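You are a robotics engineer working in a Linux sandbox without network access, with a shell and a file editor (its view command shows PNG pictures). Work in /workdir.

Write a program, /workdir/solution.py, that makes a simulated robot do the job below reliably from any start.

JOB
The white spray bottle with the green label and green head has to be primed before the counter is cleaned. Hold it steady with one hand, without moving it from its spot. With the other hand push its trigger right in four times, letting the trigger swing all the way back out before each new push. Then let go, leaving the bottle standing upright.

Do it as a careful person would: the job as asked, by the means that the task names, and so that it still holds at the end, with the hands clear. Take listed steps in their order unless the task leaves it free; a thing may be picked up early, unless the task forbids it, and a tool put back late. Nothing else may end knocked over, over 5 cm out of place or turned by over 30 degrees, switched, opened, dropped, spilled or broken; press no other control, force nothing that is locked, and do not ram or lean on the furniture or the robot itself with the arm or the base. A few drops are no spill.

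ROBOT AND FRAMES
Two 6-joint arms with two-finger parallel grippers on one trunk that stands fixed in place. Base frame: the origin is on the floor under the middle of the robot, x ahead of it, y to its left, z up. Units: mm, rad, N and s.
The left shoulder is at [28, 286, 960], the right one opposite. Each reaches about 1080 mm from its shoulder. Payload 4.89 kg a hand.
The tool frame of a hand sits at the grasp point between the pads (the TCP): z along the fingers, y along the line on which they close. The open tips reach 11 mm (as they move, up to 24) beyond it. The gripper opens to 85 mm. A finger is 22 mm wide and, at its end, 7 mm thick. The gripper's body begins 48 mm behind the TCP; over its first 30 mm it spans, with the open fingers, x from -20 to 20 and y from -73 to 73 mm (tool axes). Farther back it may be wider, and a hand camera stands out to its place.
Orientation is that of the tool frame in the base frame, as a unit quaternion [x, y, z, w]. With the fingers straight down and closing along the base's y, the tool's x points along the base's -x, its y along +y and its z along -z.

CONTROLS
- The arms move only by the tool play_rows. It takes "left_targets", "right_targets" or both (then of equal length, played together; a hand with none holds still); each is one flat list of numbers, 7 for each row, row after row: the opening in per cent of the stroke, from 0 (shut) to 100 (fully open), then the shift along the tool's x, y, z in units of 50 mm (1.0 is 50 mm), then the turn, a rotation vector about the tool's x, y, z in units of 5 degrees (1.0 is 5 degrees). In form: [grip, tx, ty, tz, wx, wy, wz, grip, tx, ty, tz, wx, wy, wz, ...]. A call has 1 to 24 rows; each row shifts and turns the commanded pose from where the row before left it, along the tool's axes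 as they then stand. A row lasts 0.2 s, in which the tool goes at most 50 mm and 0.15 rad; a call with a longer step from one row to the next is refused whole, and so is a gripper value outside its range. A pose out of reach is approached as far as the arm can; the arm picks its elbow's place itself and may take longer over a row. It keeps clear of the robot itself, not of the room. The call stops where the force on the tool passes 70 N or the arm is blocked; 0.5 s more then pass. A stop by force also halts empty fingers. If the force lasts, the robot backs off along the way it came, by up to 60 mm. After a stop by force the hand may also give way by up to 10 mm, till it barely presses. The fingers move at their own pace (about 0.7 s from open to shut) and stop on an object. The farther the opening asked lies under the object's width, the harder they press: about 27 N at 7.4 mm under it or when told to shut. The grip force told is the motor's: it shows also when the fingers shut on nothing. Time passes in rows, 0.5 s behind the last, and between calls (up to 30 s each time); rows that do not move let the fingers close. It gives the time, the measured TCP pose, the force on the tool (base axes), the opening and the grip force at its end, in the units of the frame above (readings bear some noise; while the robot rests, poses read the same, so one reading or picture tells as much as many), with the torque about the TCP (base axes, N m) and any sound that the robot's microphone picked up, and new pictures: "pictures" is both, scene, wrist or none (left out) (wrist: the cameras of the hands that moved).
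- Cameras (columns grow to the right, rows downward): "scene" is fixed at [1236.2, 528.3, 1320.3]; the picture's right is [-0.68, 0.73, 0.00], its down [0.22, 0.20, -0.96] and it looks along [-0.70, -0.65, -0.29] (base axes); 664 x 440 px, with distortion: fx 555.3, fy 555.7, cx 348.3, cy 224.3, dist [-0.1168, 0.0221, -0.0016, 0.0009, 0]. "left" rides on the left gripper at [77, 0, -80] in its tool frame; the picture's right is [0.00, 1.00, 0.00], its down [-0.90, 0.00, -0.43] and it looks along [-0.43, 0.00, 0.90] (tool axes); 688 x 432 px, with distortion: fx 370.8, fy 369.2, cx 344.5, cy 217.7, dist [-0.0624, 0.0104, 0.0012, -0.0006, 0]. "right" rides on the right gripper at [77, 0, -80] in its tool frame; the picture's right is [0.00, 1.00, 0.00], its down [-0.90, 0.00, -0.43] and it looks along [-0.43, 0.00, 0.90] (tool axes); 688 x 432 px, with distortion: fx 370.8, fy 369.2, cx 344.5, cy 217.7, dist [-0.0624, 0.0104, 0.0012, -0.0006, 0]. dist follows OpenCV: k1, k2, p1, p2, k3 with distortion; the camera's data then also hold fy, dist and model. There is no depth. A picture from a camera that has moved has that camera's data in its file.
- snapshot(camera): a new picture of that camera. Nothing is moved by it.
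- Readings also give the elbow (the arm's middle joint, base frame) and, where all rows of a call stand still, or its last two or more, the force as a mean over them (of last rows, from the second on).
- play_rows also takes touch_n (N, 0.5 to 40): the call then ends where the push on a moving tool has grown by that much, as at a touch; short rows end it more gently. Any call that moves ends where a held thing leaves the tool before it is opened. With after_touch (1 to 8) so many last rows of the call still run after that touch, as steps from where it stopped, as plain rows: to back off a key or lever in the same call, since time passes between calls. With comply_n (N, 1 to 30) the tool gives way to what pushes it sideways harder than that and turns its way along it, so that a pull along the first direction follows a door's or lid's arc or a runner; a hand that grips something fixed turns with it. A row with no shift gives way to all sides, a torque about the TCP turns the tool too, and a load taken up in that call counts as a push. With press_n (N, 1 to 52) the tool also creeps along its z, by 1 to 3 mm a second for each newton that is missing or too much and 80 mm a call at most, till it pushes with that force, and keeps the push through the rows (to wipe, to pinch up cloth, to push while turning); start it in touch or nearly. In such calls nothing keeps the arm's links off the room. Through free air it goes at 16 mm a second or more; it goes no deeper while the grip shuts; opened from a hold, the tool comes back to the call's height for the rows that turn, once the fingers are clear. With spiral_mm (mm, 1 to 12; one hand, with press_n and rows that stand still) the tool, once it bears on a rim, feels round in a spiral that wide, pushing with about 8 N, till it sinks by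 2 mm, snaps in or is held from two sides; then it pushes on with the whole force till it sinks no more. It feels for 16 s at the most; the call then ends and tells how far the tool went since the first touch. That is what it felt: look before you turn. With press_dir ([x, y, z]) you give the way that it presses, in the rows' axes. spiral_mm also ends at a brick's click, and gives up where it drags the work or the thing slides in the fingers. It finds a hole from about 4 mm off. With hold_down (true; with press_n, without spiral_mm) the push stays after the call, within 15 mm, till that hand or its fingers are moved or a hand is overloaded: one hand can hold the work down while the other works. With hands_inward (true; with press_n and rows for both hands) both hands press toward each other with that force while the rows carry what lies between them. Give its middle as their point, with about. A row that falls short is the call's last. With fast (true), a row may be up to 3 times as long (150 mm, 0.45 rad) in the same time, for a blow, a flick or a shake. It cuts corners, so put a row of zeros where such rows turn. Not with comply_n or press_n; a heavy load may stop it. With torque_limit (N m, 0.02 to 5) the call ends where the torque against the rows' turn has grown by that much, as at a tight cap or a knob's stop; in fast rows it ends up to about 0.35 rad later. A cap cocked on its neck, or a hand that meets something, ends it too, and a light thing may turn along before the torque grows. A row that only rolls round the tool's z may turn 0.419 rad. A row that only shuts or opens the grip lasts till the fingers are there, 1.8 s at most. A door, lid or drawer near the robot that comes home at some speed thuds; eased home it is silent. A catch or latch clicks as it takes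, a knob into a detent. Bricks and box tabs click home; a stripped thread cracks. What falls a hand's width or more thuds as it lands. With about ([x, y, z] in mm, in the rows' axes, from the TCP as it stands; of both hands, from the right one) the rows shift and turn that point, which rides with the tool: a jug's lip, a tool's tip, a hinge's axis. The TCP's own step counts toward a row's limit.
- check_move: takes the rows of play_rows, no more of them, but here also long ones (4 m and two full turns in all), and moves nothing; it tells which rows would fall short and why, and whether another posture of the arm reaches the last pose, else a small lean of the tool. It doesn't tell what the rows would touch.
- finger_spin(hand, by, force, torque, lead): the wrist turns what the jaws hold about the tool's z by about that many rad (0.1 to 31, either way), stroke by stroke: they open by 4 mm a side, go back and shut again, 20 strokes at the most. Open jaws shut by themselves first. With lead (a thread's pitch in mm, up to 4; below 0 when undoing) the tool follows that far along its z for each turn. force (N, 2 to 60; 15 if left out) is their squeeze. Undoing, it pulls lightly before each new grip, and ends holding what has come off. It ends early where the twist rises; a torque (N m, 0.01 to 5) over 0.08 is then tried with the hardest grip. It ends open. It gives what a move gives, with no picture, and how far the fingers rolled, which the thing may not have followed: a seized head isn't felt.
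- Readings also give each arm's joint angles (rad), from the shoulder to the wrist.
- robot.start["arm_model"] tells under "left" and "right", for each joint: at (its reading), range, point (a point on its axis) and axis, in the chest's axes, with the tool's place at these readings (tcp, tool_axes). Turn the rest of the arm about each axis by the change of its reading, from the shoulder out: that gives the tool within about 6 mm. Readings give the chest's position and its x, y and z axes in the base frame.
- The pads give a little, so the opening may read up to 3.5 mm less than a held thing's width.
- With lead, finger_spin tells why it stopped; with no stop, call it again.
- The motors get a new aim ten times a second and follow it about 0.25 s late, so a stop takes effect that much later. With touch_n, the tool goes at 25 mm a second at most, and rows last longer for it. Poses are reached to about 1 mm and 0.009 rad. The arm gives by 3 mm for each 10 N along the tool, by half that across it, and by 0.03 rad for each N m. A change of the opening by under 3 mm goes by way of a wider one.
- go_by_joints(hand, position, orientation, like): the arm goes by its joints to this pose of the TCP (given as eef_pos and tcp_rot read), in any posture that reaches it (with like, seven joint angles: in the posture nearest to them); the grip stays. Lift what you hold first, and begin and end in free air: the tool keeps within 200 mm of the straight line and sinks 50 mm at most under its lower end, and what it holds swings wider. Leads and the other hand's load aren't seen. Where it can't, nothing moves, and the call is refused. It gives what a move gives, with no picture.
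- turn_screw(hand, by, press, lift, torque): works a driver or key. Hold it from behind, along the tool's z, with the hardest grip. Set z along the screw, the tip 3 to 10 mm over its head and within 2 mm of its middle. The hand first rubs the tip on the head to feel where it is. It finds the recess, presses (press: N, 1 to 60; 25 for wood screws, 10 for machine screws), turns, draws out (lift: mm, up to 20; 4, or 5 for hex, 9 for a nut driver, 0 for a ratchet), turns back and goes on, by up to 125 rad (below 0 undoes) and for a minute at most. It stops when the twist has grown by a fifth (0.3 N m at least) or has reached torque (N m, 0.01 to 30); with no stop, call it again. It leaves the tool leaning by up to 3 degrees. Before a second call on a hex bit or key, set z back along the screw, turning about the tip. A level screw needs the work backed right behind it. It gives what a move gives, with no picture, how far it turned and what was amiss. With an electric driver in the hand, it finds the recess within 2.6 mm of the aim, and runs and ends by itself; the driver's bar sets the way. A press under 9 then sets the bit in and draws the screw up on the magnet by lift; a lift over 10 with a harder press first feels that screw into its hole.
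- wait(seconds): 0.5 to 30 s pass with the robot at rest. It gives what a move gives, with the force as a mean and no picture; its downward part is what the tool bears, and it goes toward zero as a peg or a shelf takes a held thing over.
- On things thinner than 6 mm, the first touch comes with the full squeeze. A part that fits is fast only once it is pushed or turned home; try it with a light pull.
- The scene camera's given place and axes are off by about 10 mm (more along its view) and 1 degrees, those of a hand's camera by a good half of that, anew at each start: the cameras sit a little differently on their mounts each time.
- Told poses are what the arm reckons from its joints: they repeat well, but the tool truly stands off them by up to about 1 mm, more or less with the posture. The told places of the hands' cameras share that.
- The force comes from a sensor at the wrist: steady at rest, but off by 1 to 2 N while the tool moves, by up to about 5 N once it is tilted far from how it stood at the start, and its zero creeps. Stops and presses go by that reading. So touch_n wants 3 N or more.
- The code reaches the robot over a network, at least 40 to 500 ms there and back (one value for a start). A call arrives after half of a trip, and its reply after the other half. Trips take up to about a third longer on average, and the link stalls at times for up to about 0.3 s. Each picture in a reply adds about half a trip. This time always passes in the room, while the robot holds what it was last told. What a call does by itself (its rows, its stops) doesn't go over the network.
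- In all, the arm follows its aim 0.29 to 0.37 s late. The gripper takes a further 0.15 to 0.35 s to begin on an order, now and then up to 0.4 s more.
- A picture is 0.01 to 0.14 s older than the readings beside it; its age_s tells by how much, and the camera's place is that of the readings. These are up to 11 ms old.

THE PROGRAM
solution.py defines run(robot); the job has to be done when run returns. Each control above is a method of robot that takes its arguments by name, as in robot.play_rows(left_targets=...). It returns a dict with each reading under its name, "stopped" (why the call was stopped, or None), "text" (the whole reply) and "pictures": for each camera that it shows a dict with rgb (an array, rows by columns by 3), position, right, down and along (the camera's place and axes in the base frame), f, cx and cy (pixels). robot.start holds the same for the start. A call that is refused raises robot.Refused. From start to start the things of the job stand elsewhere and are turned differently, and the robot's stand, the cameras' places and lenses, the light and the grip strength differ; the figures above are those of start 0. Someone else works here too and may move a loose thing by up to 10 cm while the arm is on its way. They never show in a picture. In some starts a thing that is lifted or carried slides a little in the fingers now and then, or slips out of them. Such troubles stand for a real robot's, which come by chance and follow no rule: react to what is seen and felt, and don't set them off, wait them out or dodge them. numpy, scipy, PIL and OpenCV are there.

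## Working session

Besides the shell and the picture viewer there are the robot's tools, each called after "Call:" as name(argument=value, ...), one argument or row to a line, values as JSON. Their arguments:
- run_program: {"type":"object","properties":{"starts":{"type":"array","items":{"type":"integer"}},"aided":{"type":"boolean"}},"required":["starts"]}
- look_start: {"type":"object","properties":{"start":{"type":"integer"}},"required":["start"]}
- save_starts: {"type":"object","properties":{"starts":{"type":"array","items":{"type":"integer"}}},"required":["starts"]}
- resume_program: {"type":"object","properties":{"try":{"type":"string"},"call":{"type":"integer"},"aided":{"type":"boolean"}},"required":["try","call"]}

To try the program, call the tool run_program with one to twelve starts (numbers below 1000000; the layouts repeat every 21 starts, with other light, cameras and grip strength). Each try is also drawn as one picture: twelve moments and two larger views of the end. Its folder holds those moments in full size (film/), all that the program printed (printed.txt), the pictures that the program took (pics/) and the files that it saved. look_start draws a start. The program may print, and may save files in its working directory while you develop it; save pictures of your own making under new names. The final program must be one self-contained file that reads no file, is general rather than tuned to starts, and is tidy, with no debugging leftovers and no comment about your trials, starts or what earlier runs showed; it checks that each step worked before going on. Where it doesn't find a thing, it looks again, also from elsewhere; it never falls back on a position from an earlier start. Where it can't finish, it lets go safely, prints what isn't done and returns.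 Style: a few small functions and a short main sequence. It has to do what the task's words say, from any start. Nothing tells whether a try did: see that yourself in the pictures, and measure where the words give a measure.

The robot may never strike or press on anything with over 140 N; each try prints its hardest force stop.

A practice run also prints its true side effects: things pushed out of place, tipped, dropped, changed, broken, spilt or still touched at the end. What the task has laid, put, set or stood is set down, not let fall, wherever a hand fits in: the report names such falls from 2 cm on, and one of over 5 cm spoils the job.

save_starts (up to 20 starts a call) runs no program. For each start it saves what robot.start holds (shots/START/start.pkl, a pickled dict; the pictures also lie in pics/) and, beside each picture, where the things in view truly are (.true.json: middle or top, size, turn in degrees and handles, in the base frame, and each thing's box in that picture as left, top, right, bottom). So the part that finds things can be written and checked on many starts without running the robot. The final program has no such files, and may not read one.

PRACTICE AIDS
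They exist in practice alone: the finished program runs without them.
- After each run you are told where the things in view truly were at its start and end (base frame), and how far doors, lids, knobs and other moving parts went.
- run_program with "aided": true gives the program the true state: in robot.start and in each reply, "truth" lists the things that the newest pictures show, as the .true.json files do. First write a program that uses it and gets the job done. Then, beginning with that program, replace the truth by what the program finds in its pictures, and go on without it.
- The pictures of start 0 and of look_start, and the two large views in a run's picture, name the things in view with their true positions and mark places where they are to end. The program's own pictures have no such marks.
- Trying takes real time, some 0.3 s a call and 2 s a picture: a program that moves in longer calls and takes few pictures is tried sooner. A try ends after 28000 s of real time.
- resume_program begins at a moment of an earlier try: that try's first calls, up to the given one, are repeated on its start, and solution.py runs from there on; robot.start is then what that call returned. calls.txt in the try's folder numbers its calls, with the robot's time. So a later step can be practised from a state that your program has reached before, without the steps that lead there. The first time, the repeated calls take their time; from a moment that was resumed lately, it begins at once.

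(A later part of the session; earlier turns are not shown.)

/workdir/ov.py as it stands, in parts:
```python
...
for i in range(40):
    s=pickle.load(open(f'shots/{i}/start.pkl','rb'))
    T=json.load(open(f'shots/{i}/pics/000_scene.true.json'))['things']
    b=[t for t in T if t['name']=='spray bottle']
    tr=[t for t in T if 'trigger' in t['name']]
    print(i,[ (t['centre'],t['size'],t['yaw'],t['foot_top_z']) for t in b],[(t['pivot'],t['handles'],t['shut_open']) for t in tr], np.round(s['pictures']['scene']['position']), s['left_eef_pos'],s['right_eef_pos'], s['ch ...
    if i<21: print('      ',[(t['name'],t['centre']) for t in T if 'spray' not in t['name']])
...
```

View /workdir/ov0.png

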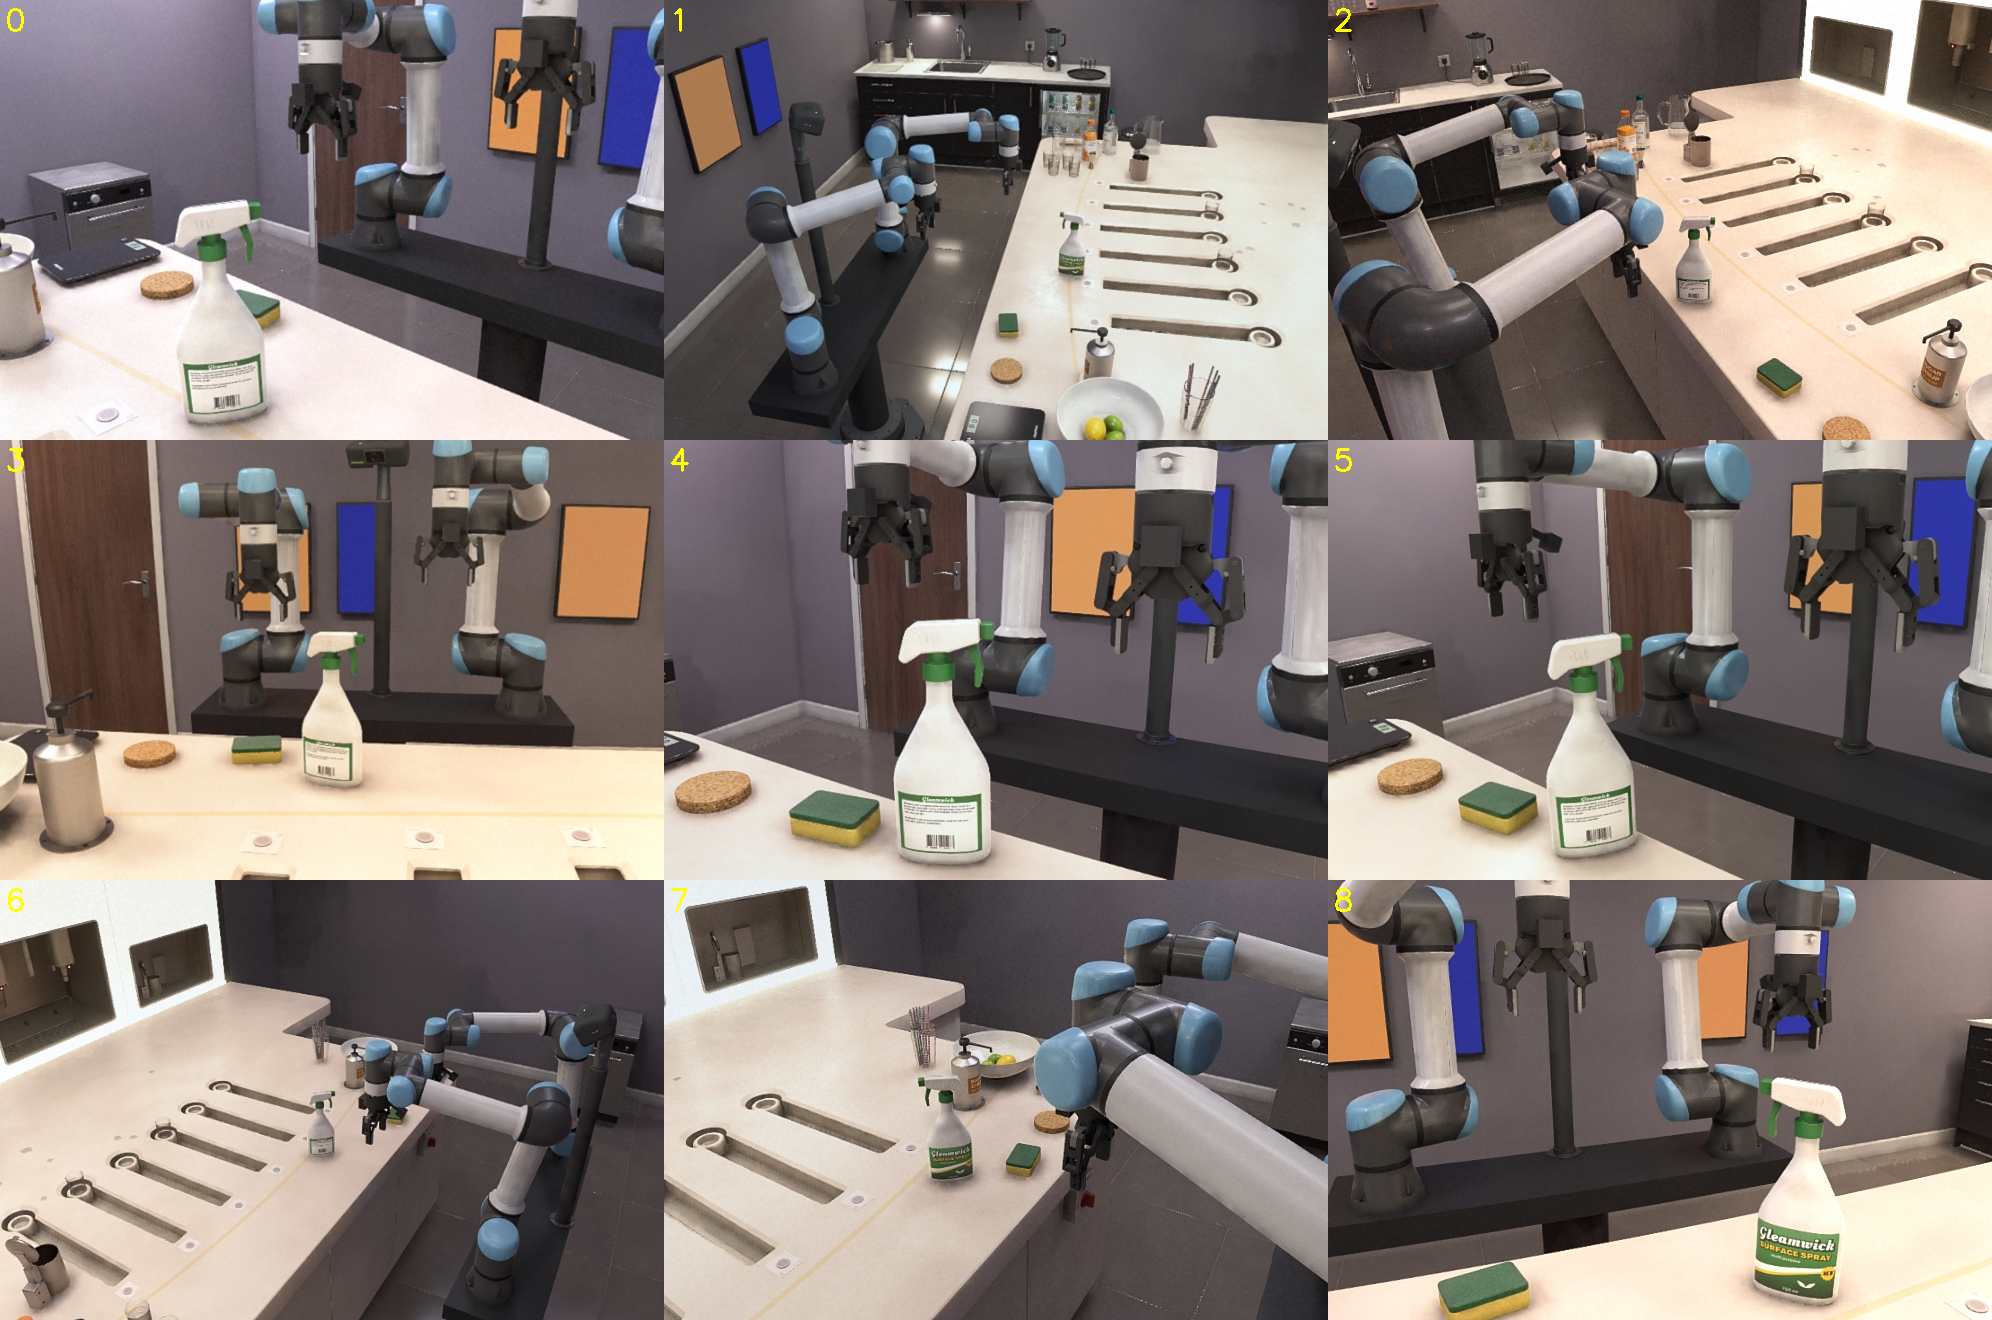

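View /workdir/ov1.png

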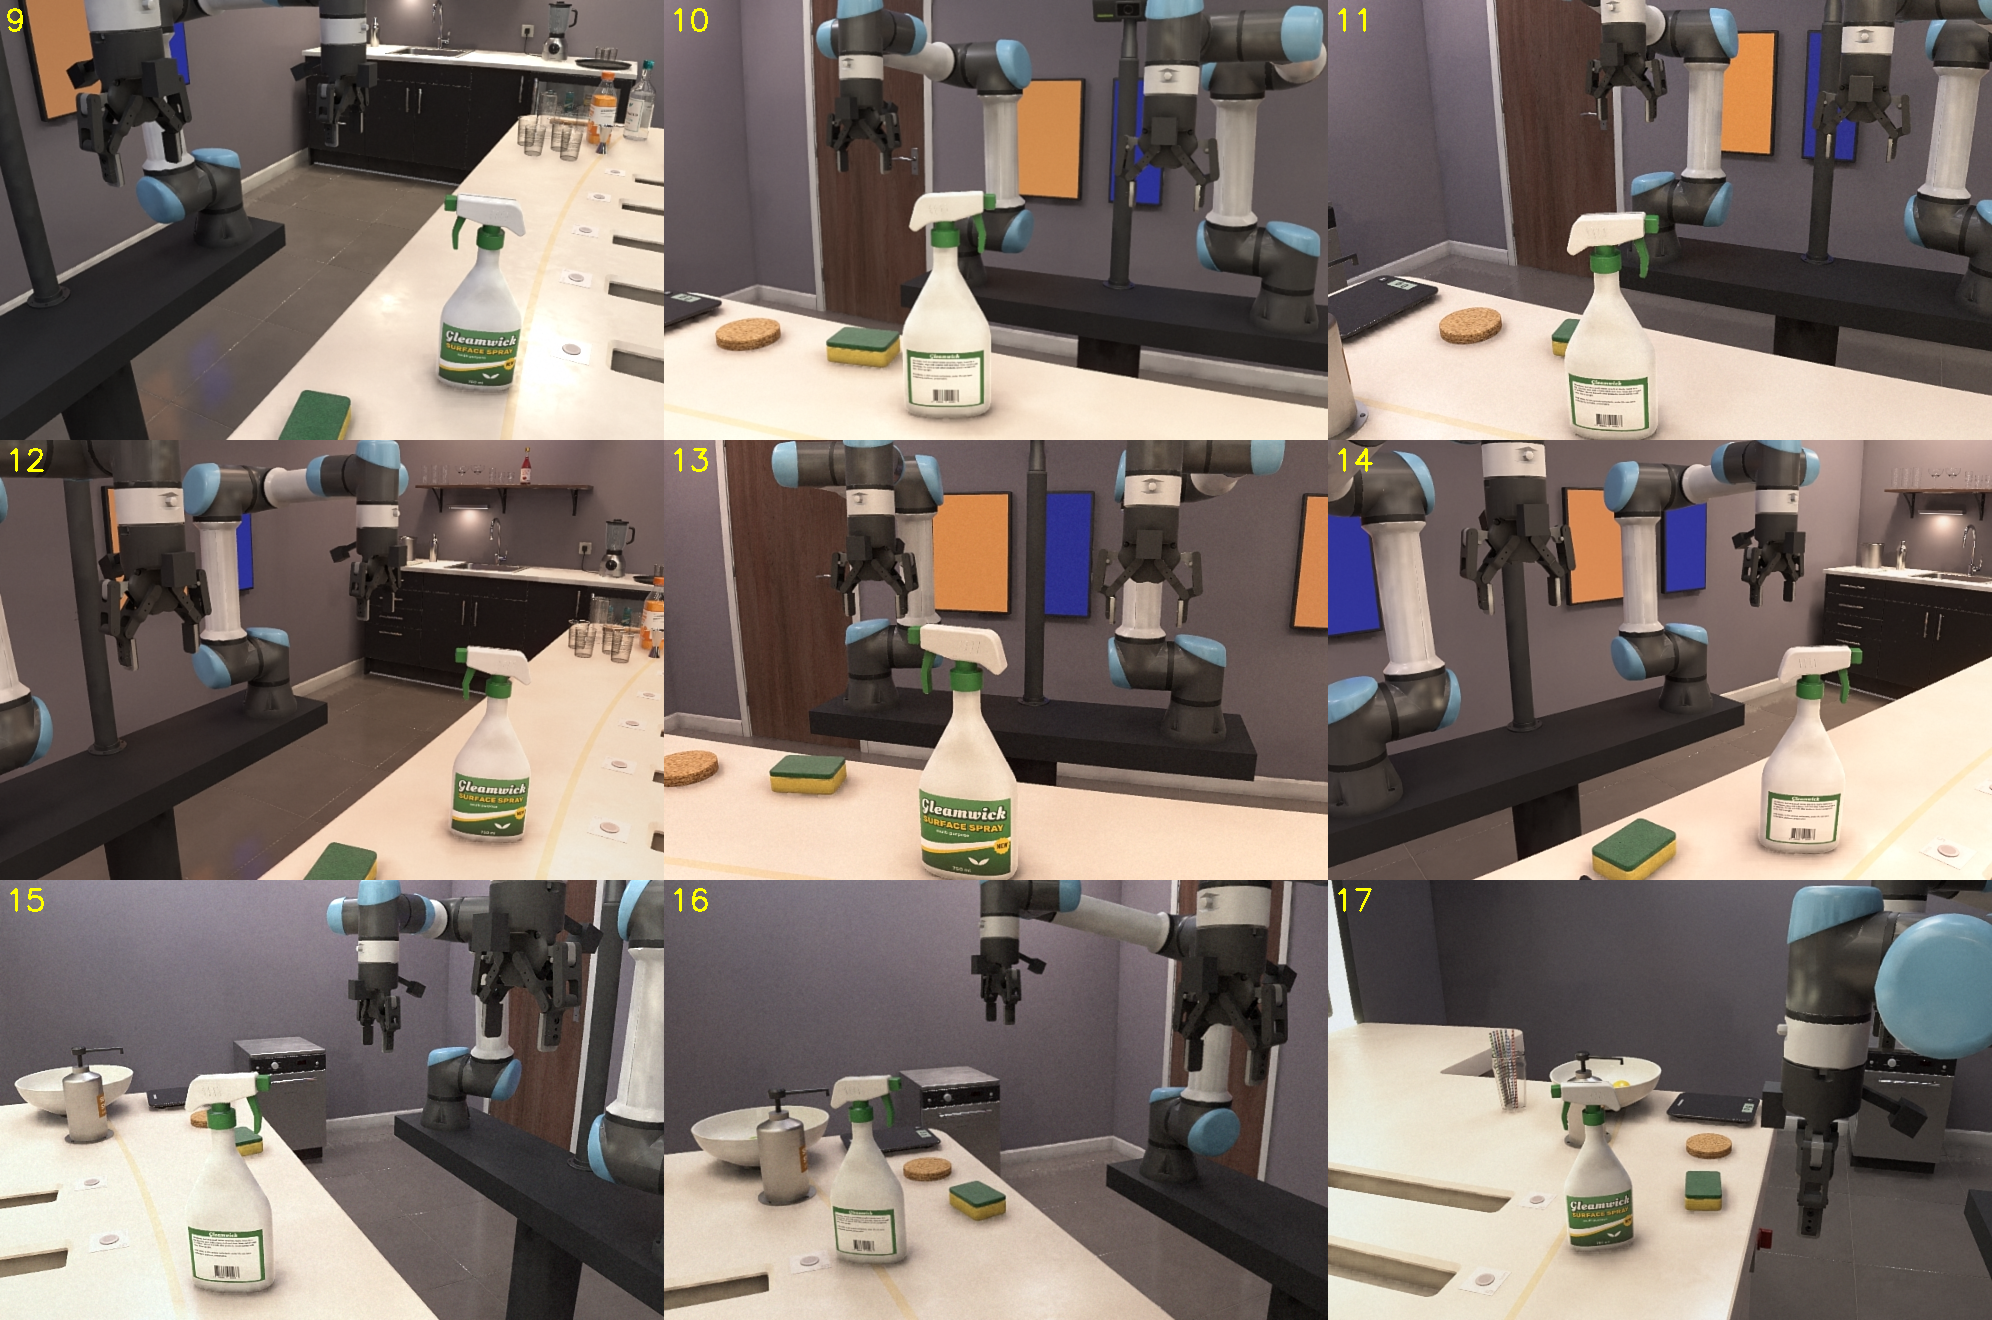

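```bash
cd /workdir; cat > geo.py <<'E'
import pickle,json,numpy as np,cv2
def load(i):
    s=pickle.load(open(f'shots/{i}/start.pkl','rb'))
    T=[]
    for c in ('scene','left','right'):
        T+=json.load(open(f'shots/{i}/pics/000_{c}.true.json'))['things']
    b=[t for t in T if t['name']=='spray bottle'][0]
    return s,b
def proj(p,P):
    P=np.atleast_2d(P)-p['position']
    R=np.array([p['right'],p['down'],p['along']])
    c=P@R.T; x=c[:,0]/c[:,2]; y=c[:,1]/c[:,2]
    k1,k2,p1,p2,k3=p['dist']; r2=x*x+y*y; k=1+k1*r2+k2*r2*r2
    return np.c_[(x*k+2*p1*x*y+p2*(r2+2*x*x))*p['f']+p['cx'],(y*k+p1*(r2+2*y*y)+2*p2*x*y)*p['fy']+p['cy']]
if __name__=='__main__':
    out=[]
    for i in (4,13,10,20):
        s,b=load(i); p=s['pictures']['scene']
        a=np.radians(b['yaw']); u=-np.array([np.cos(a),np.sin(a),0]); c=np.array(b['centre']);c[2]=900
        S=4
        U,Z=np.meshgrid(np.arange(-70,70,1/S),np.arange(290,-20,-1/S))
        P=c+U[...,None]*u+Z[...,None]*np.array([0,0,1])
        px=proj(p,P.reshape(-1,3)).reshape(*U.shape,2).astype(np.float32)
        im=cv2.remap(p['rgb'],px[...,0],px[...,1],cv2.INTER_CUBIC)
        for z in range(0,290,20):
            cv2.line(im,(0,(290-z)*S),(140*S,(290-z)*S),(0,120,255),1); cv2.putText(im,str(z),(0,(290-z)*S),0,.5,(255,0,0),1)
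        for x in range(-60,61,20):
            cv2.line(im,((x+70)*S,0),((x+70)*S,310*S),(0,120,255),1);cv2.putText(im,str(x),((x+70)*S,15),0,.5,(255,255,0),1)
        out.append(im)
    cv2.imwrite('g.png',np.hstack(out)[:,:,::-1])
E
python3 geo.py
```

```text
(no output)
```

View /workdir/g.png

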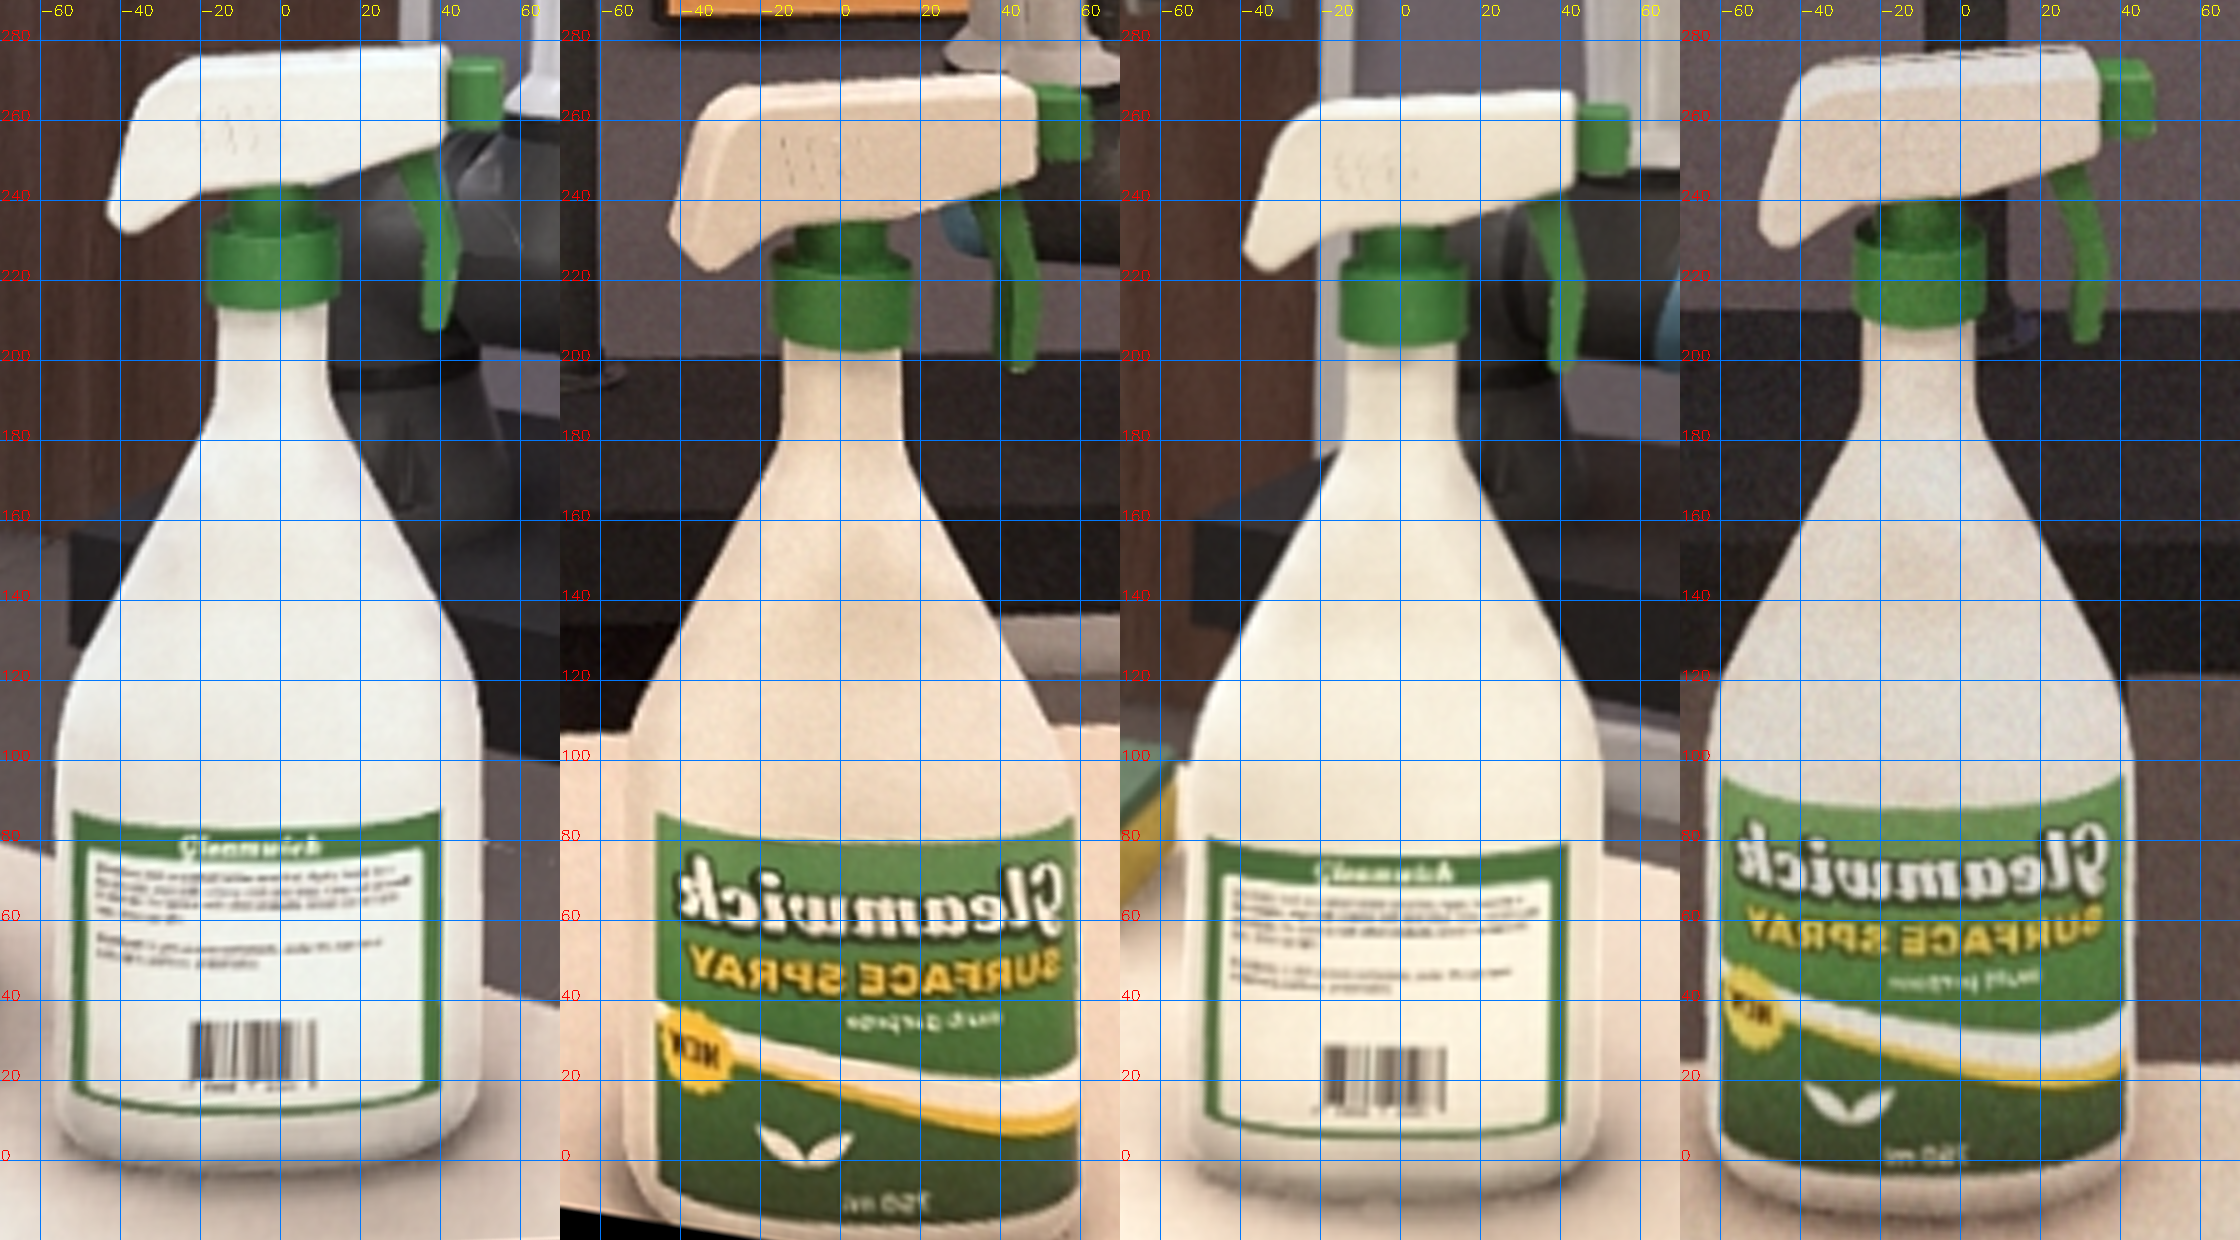

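```bash
cd /workdir; cat > lib0.py <<'E'
import numpy as np, pickle, json
from scipy.spatial.transform import Rotation as Rot
UP=np.array([0,0,1.])
def frame(z,y):
    z=np.array(z,float); z/=np.linalg.norm(z); y=np.array(y,float); y-=z*(y@z); y/=np.linalg.norm(y)
    return np.c_[np.cross(y,z),y,z]
def az(a,t=0):
    a,t=np.radians([a,t]); return np.array([np.cos(a)*np.cos(t),np.sin(a)*np.cos(t),-np.sin(t)])
class Bot:
    def __init__(s,robot):
        s.r=robot; s.last=robot.start; s.grip={'left':100,'right':100}; s.n=0; s.log=[]
    def pose(s,h):
        return np.array(s.last[h+'_eef_pos']),Rot.from_quat(s.last[h+'_tcp_rot']).as_matrix()
    def rows(s,h,p,R,step=35,turn=0.12):
        p0,R0=s.pose(h)
        if R is None: R=R0
        w=Rot.from_matrix(R0.T@R).as_rotvec(); d=p-p0
        n=int(max(1,np.ceil(np.linalg.norm(d)/step),np.ceil(np.linalg.norm(w)/turn)))
        out=[]
        for i in range(n):
            Ri=R0@Rot.from_rotvec(w*i/n).as_matrix()
            out.append([s.grip[h],*(Ri.T@d/n/50),*(np.degrees(w)/n/5)])
        return out
    def play(s,h,rows,**k):
        k.setdefault('pictures','none')
        for i in range(0,len(rows),24):
            kk=dict(k)
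            if i+24<len(rows): kk['pictures']='none'
            s.last=s.r.play_rows(**{h+'_targets':[float(x) for r in rows[i:i+24] for x in r]},**kk)
            if s.last['stopped']: print('STOP',s.last['stopped']); break
        s.log.append(s.last)
        return s.last
    def move(s,h,p,R=None,step=35,**k):
        o=s.play(h,s.rows(h,np.array(p,float),R,step),**k)
        q,Q=s.pose(h)
        print(h,'t',o['t'],'err',np.round(q-p,1),'rot',None if R is None else round(np.degrees(Rot.from_matrix(Q.T@R).magnitude()),2),'F',o[h+'_ft_force'],'q',o[h+'_joint angles'])
        return o
    def setgrip(s,h,g,**k):
        s.grip[h]=g
        return s.play(h,[[g,0,0,0,0,0,0]],**k)
def truth(o):
    T=o.get('truth') or []
    if isinstance(T,dict): T=T.get('things',T)
    b=[t for t in T if t['name']=='spray bottle']; g=[t for t in T if 'trigger' in t['name']]
    return (b[0] if b else None),(g[0] if g else None)
E
cp lib0.py solution.py; cat >> solution.py <<'E'
def run(robot):
    B=Bot(robot)
    b,g=truth(robot.start); print(b,g)
    phi=b['yaw']+180; u=az(phi); v=np.cross(UP,u); c=np.array(b['centre']); c[2]=900; c=c-2.5*u
    Rh=frame(-UP,u*0+(v if v[0]>0 else -v))
    Rh=frame(-UP,-v if v[0]>0 else v)
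    print(robot.check_move(left_targets=[float(x) for r in B.rows('left',c+UP*340,Rh) for x in r])['text'])
    B.move('left',B.pose('left')[0]*[1,1,0]+[0,0,1240])
    B.move('left',c+UP*340,Rh,pictures='both')
    B.move('left',c+UP*258+u*5,Rh,pictures='both')
    o=B.setgrip('left',0,pictures='both'); print(o['text']); print(truth(o))
    B.setgrip('right',0)
    z=az(35,10)
    Rp=frame(z,np.cross(UP,z))
    if Rp[2,0]<0: Rp=frame(z,-np.cross(UP,z))
    Rp=frame(z,-Rp[:,1])
    tip=c+u*75+UP*213
    B.move('right',tip-z*120,Rp,pictures='both')
    o=B.move('right',tip-z*10,Rp,pictures='both'); print(o['text'])
    for i in range(24):
        o=B.move('right',tip-z*10-u*(12+2*i),Rp,pictures='scene')
        b,g=truth(o)
        print('   ',75-12-2*i,g and g['now'],b['centre'],b['tilt'],b['yaw'],o['left_ft_force'],o['left_moment'],o['right_ft_force'])
        if np.linalg.norm(o['right_ft_force'])>25: break
    o=B.move('right',tip-z*10,Rp,pictures='both');print(truth(o))
    B.move('right',tip-z*120,Rp)
    B.setgrip('left',100)
    B.move('left',c+UP*340,Rh,pictures='both')
E
```

```text
(no output)
```

Call:
run_program(
  starts=[20],
  aided=true,
)

```text
start 20: the program ran to its end; ended at 42 s after 25 calls; force stops 0; side effects: none; picture: runs/003_start20/film.png
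truly, at the start (base frame, mm): spray bottle middle [647.0, 58.0, 1035.0], turned 89.0 degrees; spray bottle trigger middle [647.0, 22.0, 1125.0], turned to -0.0 degrees (shut 0.0, open 20.0); sponge middle [720.0, -160.0, 916.0]; coaster middle [750.0, -370.0, 915.0], turned -76.0 degrees; coaster middle [750.0, -370.0, 909.0], turned -83.0 degrees; coaster middle [750.0, -370.0, 903.0], turned -90.0 degrees
truly, at the end (base frame, mm): spray bottle middle [646.0, 61.0, 1035.0], turned 89.0 degrees; spray bottle trigger middle [646.0, 24.0, 1125.0], turned to -0.0 degrees (shut 0.0, open 20.0); sponge middle [720.0, -160.0, 916.0]; coaster middle [750.0, -370.0, 915.0], turned -76.0 degrees; coaster middle [750.0, -370.0, 909.0], turned -83.0 degrees; coaster middle [750.0, -370.0, 903.0], turned -90.0 degrees
truly, parts that move: spray bottle trigger turns from 0 (shut) to 20 (open) degrees: -0 at the start, -0 to 20 on the way, -0 at the end; lane five send button slides from 0 (shut) to 2 (open) mm: -0 at the start, -0 to -0 on the way, -0 at the end
6 [647.0, 59.0, 1035.0] 0 89.0 [-0.8, 4.3, -0.1] [-0.11, 0.02, -0.04] [-1.0, -7.9, -2.5]
right t 25.1 err [-0.3 -0.6 -0.8] rot 0.17 F [-0.9, -8.5, -4.2] q [0.354, 0.424, 0.0, 1.976, 3.787, 1.319, -0.049]
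    53 7.6 [647.0, 61.0, 1035.0] 0 89.0 [-1.6, 7.2, 0.1] [0.01, 0.02, -0.07] [-0.9, -8.5, -4.2]
right t 26.4 err [ 0.4 -0.3 -0.9] rot 0.31 F [-2.4, -9.7, -6.0] q [0.358, 0.426, 0.0, 1.97, 3.782, 1.323, -0.049]
    51 11.1 [647.0, 61.0, 1035.0] 0 89.0 [-0.6, 7.7, 0.4] [-0.02, 0.03, -0.02] [-2.4, -9.7, -6.0]
right t 27.7 err [ 0.6 -0.8 -1.4] rot 0.17 F [-1.4, -10.5, -9.2] q [0.361, 0.429, 0.0, 1.969, 3.787, 1.321, -0.045]
    49 12.1 [648.0, 62.0, 1035.0] 0 89.0 [-1.1, 10.0, 0.2] [0.13, 0.0, -0.04] [-1.4, -10.5, -9.2]
right t 29.1 err [ 0.3 -0.6 -1.3] rot 0.33 F [-0.1, -11.2, -10.8] q [0.367, 0.431, 0.0, 1.965, 3.782, 1.33, -0.045]
    47 15.0 [648.0, 63.0, 1035.0] 0 89.0 [-1.8, 10.9, 0.7] [0.22, 0.01, -0.05] [-0.1, -11.2, -10.8]
right t 30.4 err [ 0.1  0.5 -0.7] rot 0.39 F [0.0, -12.5, -13.5] q [0.374, 0.431, 0.0, 1.958, 3.773, 1.339, -0.045]
    45 20.0 [647.0, 64.0, 1036.0] 0 89.0 [-1.5, 12.2, 2.5] [0.21, 0.16, -0.06] [0.0, -12.5, -13.5]
right t 31.7 err [ 0.3 -0.9 -0.9] rot 0.25 F [0.2, -13.7, -14.8] q [0.374, 0.436, 0.0, 1.958, 3.787, 1.339, -0.037]
    43 20.0 [648.0, 64.0, 1036.0] 0 89.0 [-1.6, 13.6, 3.8] [0.19, 0.07, -0.06] [0.2, -13.7, -14.8]
right t 33.0 err [ 0.2 -1.3 -0.3] rot 0.51 F [0.0, -17.9, -16.0] q [0.38, 0.436, 0.0, 1.953, 3.78, 1.349, -0.045]
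    41 20.0 [648.0, 66.0, 1037.0] 1 89.0 [-1.7, 17.4, 4.9] [0.37, 0.05, -0.09] [0.0, -17.9, -16.0]
right t 34.3 err [-0.2 -1.5 -0.1] rot 0.31 F [1.1, -22.0, -17.1] q [0.384, 0.438, 0.0, 1.951, 3.78, 1.351, -0.037]
    39 20.0 [647.0, 68.0, 1037.0] 1 89.0 [-3.1, 21.8, 6.4] [0.5, 0.11, -0.09] [1.1, -22.0, -17.1]
right t 35.8 err [-1.6  7.8  6.7] rot 1.62 F [-1.8, 0.3, -2.5] q [0.316, 0.405, 0.0, 2.0, 3.808, 1.257, -0.049]
({'name': 'spray bottle', 'centre': [647.0, 60.0, 1035.0], 'size': [111.0, 58.0, 270.0], 'yaw': 89.0, 'tilt': 0, 'foot_top_z': [900.0, 1170.0]}, {'name': 'spray bottle trigger', 'centre': [646.0, 23.0, 1125.0], 'handles': [[646.0, 16.0, 1120.0]], 'moves': 'turns', 'axis': [1.0, -0.01, 0.0], 'pivot': [647.0, 27.0, 1148.0], 'now': -0.0, 'shut_open': [0.0, 20.0]})
right t 37.9 err [ 0.7 -0.1 -0.8] rot 0.29 F [-1.5, 0.7, -2.8] q [0.216, 0.152, 0.0, 2.307, 3.843, 1.185, -0.075]
left t 41.2 err [ 0.3  0.  -0.6] rot 0.29 F [-0.1, 0.0, -0.2] q [0.353, 0.527, 0.0, 0.641, 1.171, 1.567, 1.904]
```

```bash
cd /workdir; head -c 7000 runs/003_start20/printed.txt; ls runs/003_start20 runs/003_start20/pics | head -120 | tr '\n' ' '; cat runs/003_start20/calls.txt | cut -c1-200 | head
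```

```text
{'name': 'spray bottle', 'centre': [647.0, 58.0, 1035.0], 'size': [111.0, 58.0, 270.0], 'yaw': 89.0, 'tilt': 0, 'foot_top_z': [900.0, 1170.0]} {'name': 'spray bottle trigger', 'centre': [647.0, 22.0, 1125.0], 'handles': [[646.0, 15.0, 1120.0]], 'moves': 'turns', 'axis': [1.0, -0.01, 0.0], 'pivot': [647.0, 26.0, 1148.0], 'now': -0.0, 'shut_open': [0.0, 20.0]}
every row is in reach
left t 1.5 err [-0.4 -0.1 -0.5] rot None F [-0.1, -0.1, -0.5] q [0.08, -0.061, 0.0, 1.381, 1.319, 1.571, 0.08]
left t 5.1 err [ 0.3 -0.2 -0.4] rot 0.28 F [-0.4, 0.3, 0.0] q [0.353, 0.532, 0.0, 0.63, 1.162, 1.567, 1.908]
left t 6.9 err [0.2 0.5 1.1] rot 0.26 F [-0.2, -0.4, 0.6] q [0.361, 0.468, 0.0, 0.942, 1.408, 1.574, 1.915]
t: 9.2
left_eef_pos: [647.2, 56.0, 1158.9]
left_tcp_rot: [-0.701, 0.713, 0.002, 0.001]
left_ft_force: [-0.4, -0.3, 0.1]
left_mean force: [-0.27, -0.29, 0.24]
left_moment: [0.05, 0.0, 0.01]
left_finger_gap: 23.9
left_grasp_force: 43.3
left_joint angles: [0.361, 0.468, 0.0, 0.944, 1.41, 1.574, 1.915]
left_elbow: [236.8, 345.8, 1338.8]
right_eef_pos: [534.1, -169.5, 1154.1]
right_tcp_rot: [0.0, 1.0, 0.0, 0.0]
right_ft_force: [0.5, -0.6, -0.2]
right_mean force: [0.44, -0.56, -0.16]
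right_moment: [0.08, 0.07, 0.0]
right_finger_gap: 85.1
right_grasp_force: 0.0
right_joint angles: [0.234, 0.065, 0.0, 1.475, 1.539, 1.571, 0.232]
right_elbow: [84.8, -407.1, 1384.0]
left joints allow a turn about the tool's z of: [4.887, -1.047]
chest position: [-0.0, -0.1, 960.0]
chest axes: [[1.0, 0.0, 0.0], [0.0, 1.0, 0.0], [0.0, 0.0, 1.0]]
({'name': 'spray bottle', 'centre': [647.0, 59.0, 1035.0], 'size': [111.0, 58.0, 270.0], 'yaw': 89.0, 'tilt': 0, 'foot_top_z': [900.0, 1170.0]}, {'name': 'spray bottle trigger', 'centre': [647.0, 22.0, 1125.0], 'handles': [[647.0, 15.0, 1120.0]], 'moves': 'turns', 'axis': [1.0, -0.01, 0.0], 'pivot': [647.0, 26.0, 1148.0], 'now': -0.0, 'shut_open': [0.0, 20.0]})
right t 15.0 err [-1.  -0.1  0.8] rot 0.22 F [-2.1, 0.3, -2.8] q [0.213, 0.143, 0.0, 2.309, 3.836, 1.178, -0.075]
right t 17.1 err [ 1.7  0.4 -1.1] rot 0.29 F [-2.0, 0.2, -3.2] q [0.312, 0.405, 0.0, 2.011, 3.8, 1.281, -0.052]
t: 17.1
left_eef_pos: [647.2, 56.0, 1158.9]
left_tcp_rot: [-0.701, 0.713, 0.002, 0.001]
left_ft_force: [-0.7, -0.4, 0.6]
left_moment: [0.01, 0.03, 0.01]
left_finger_gap: 23.9
left_grasp_force: 42.8
left_joint angles: [0.361, 0.468, 0.0, 0.946, 1.41, 1.574, 1.915]
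left_elbow: [236.8, 345.8, 1338.8]
right_eef_pos: [639.4, -19.7, 1113.6]
right_tcp_rot: [-0.229, 0.732, 0.192, 0.612]
right_ft_force: [-2.0, 0.2, -3.2]
right_moment: [0.37, -0.4, -0.12]
right_finger_gap: 0.0
right_grasp_force: 34.4
right_joint angles: [0.312, 0.405, 0.0, 2.011, 3.8, 1.281, -0.052]
right_elbow: [217.3, -362.1, 1350.9]
right joints allow a turn about the tool's z of: [2.967, -2.967]
chest position: [-0.0, -0.1, 960.0]
chest axes: [[1.0, 0.0001, 0.0], [-0.0001, 1.0, 0.0], [0.0, 0.0, 1.0]]
right t 18.5 err [-0.7 -0.3 -0. ] rot 0.24 F [-2.1, 0.1, -2.5] q [0.333, 0.412, 0.0, 1.995, 3.793, 1.293, -0.051]
    63 -0.0 [647.0, 59.0, 1035.0] 0 89.0 [-0.9, -0.7, -0.4] [0.03, -0.04, 0.01] [-2.1, 0.1, -2.5]
right t 19.8 err [ 0.2 -0.1  0.4] rot 0.41 F [-2.4, -0.1, -3.0] q [0.342, 0.419, 0.0, 1.988, 3.805, 1.311, -0.049]
    61 -0.0 [647.0, 59.0, 1035.0] 0 89.0 [-0.6, -0.4, -0.2] [0.01, -0.04, -0.01] [-2.4, -0.1, -3.0]
right t 21.1 err [ 0.2 -0.7  0.7] rot 0.24 F [-1.6, -1.5, -2.9] q [0.34, 0.415, 0.0, 1.986, 3.791, 1.302, -0.049]
    59 -0.0 [647.0, 59.0, 1035.0] 0 89.0 [-1.2, 0.6, -0.4] [-0.02, -0.04, 0.01] [-1.6, -1.5, -2.9]
right t 22.4 err [-0.4 -0.8 -0. ] rot 0.41 F [0.1, -6.2, -1.2] q [0.349, 0.421, 0.0, 1.983, 3.798, 1.318, -0.04]
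    57 2.7 [647.0, 59.0, 1035.0] 0 89.0 [-1.5, 2.9, -0.2] [-0.02, -0.05, -0.07] [0.1, -6.2, -1.2]
right t 23.8 err [ 0.1 -0.5 -0.2] rot 0.4 F [-1.0, -7.9, -2.5] q [0.353, 0.424, 0.0, 1.979, 3.796, 1.321, -0.04]
    55 5.6 [647.0, 59.0, 1035.0] 0 89.0 [-0.8, 4.3, -0.1] [-0.11, 0.02, -0.04] [-1.0, -7.9, -2.5]
right t 25.1 err [-0.3 -0.6 -0.8] rot 0.17 F [-0.9, -8.5, -4.2] q [0.354, 0.424, 0.0, 1.976, 3.787, 1.319, -0.049]
    53 7.6 [647.0, 61.0, 1035.0] 0 89.0 [-1.6, 7.2, 0.1] [0.01, 0.02, -0.07] [-0.9, -8.5, -4.2]
right t 26.4 err [ 0.4 -0.3 -0.9] rot 0.31 F [-2.4, -9.7, -6.0] q [0.358, 0.426, 0.0, 1.97, 3.782, 1.323, -0.049]
    51 11.1 [647.0, 61.0, 1035.0] 0 89.0 [-0.6, 7.7, 0.4] [-0.02, 0.03, -0.02] [-2.4, -9.7, -6.0]
right t 27.7 err [ 0.6 -0.8 -1.4] rot 0.17 F [-1.4, -10.5, -9.2] q [0.361, 0.429, 0.0, 1.969, 3.787, 1.321, -0.045]
    49 12.1 [648.0, 62.0, 1035.0] 0 89.0 [-1.1, 10.0, 0.2] [0.13, 0.0, -0.04] [-1.4, -10.5, -9.2]
right t 29.1 err [ 0.3 -0.6 -1.3] rot 0.33 F [-0.1, -11.2, -10.8] q [0.367, 0.431, 0.0, 1.965, 3.782, 1.33, -0.045]
    47 15.0 [648.0, 63.0, 1035.0] 0 89.0 [-1.8, 10.9, 0.7] [0.22, 0.01, -0.05] [-0.1, -11.2, -10.8]
right t 30.4 err [ 0.1  0.5 -0.7] rot 0.39 F [0.0, -12.5, -13.5] q [0.374, 0.431, 0.0, 1.958, 3.773, 1.339, -0.045]
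    45 20.0 [647.0, 64.0, 1036.0] 0 89.0 [-1.5, 12.2, 2.5] [0.21, 0.16, -0.06] [0.0, -12.5, -13.5]
right t 31.7 err [ 0.3 -0.9 -0.9] rot 0.25 F [0.2, -13.7, -14.8] q [0.374, 0.436, 0.0, 1.958, 3.787, 1.339, -0.037]
    43 20.0 [648.0, 64.0, 1036.0] 0 89.0 [-1.6, 13.6, 3.8] [0.19, 0.07, -0.06] [0.2, -13.7, -14.8]
right t 33.0 err [ 0.2 -1.3 -0.3] rot 0.51 F [0.0, -17.9, -16.0] q [0.38, 0.436, 0.0, 1.953, 3.78, 1.349, -0.045]
    41 20.0 [648.0, 66.0, 1037.0] 1 89.0 [-1.7, 17.4, 4.9] [0.37, 0.05, -0.09] [0.0, -17.9, -16.0]
right t 34.3 err [-0.2 -1.5 -0.1] rot 0.31 F [1.1, -22.0, -17.1] q [0.384, 0.438, 0.0, 1.951, 3.78, 1.351, -0.037]
    39 20.0 [647.0, 68.0, 1037.0] 1 89.0 [-3.1, 21.8, 6.4] [0.5, 0.11, -0.09] [1.1, -22.0, -17.1]
right t 35.8 err [-1.6  7.8  6.7] rot 1.62 F [-1.8, 0.3, -2.5] q [0.316, 0.405, 0.0, 2.0, 3.808, 1.257, -0.049]
({'name': 'spray bottle', 'centre': [647.0, 60.0, 1035.0], 'size': [111.0, 58.0, 270.0], 'yaw': 89.0, 'tilt': 0, 'foot_top_z': [900.0, 1170.0]}, {'name': 'spray bottle trigger', 'centre': [646.0, 23.0, 1125.0], 'handles': [[646.0, 16.0, 1120.0]], 'moves': 'turns', 'axis': [1.0, -0.01, 0.0], 'pivot': [647.0, 27.0, 1148.0], 'now': -0.0, 'shut_open': [0.0, 20.0]})
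right t 37.9 err [ 0.7 -0.1 -0.8] rot 0.29 F [-1.5, 0.7, -2.8] q [0.216, 0.152, 0.0, 2.307, 3.843, 1.185, -0.075]
left t 41.2 err [ 0.3  0.  -0.6] rot 0.29 F [-0.1, 0.0, -0.2] q [0.353, 0.527, 0.0, 0.641, 1.171, 1.567, 1.904]
runs/003_start20: calls.txt film film.png pics printed.txt solution.py  runs/003_start20/pics: 000_left.json 000_left.png 000_right.json 000_right.png 000_scene.json 000_scene.png 003_left.json 003_left.png 003_scene.json 003_scene.png 004_left.json 004_left.png 004_scene.json 004_scene.png 005_left.json 005_left.png 005_scene.json 005_scene.png 007_right.json 007_right.png 007_scene.json 007_scene.png 008_right.json 008_right.png 008_scene.json 008_scene.png 009_scene.json 009_scene.png 010_scene.json 010_scene.png 011_scene.json 011_scene.png 012_scene.json 012_scene.png 013_scene.json 013_scene.png 014_scene.json 014_scene.png 015_scene.json 015_scene.png 016_scene.json 016_scene.png 017_scene.json 017_scene.png 018_scene.json 018_scene.png 019_scene.json 019_scene.png 020_scene.json 020_scene.png 021_scene.json 021_scene.png 022_right.json 022_right.png 022_scene.json 022_scene.png 025_left.json 025_left.png 025_scene.json 025_scene.png 1 0.2 s check_move
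2 1.5 s play_rows
3 5.1 s play_rows
4 6.9 s play_rows
5 9.2 s play_rows
6 11.5 s play_rows
7 15.0 s play_rows
8 17.1 s play_rows
9 18.5 s play_rows
10 19.8 s play_rows
```

View /workdir/runs/003_start20/film.png

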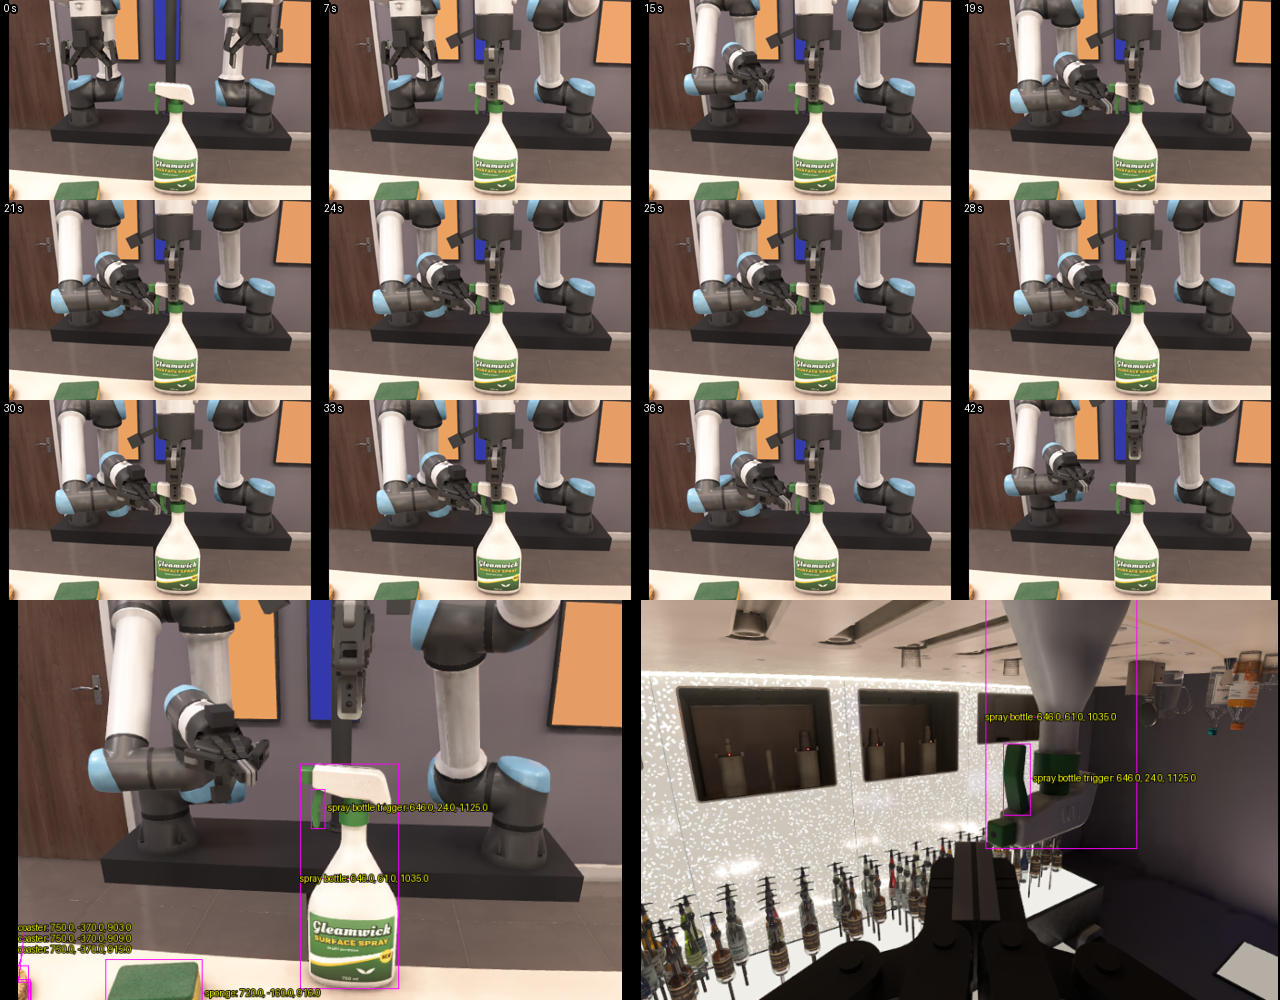

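```bash
cd /workdir; python3 -c "
import cv2,numpy as np
d='runs/003_start20/pics/'
L=[cv2.resize(cv2.imread(d+n+'.png'),(688,432)) for n in ['003_left','004_left','005_left','007_right','008_right','022_right']]
a=np.vstack([np.hstack(L[:3]),np.hstack(L[3:])])
cv2.imwrite('a.png',a)
L=[cv2.resize(cv2.imread(d+n+'.png')[0:300,150:500],None,fx=2.8,fy=2.8,interpolation=cv2.INTER_CUBIC) for n in ['009_scene','019_scene']]
cv2.imwrite('b.png',(255*(np.hstack(L)/255)**.7).astype('uint8'))
"
```

```text
(no output)
```

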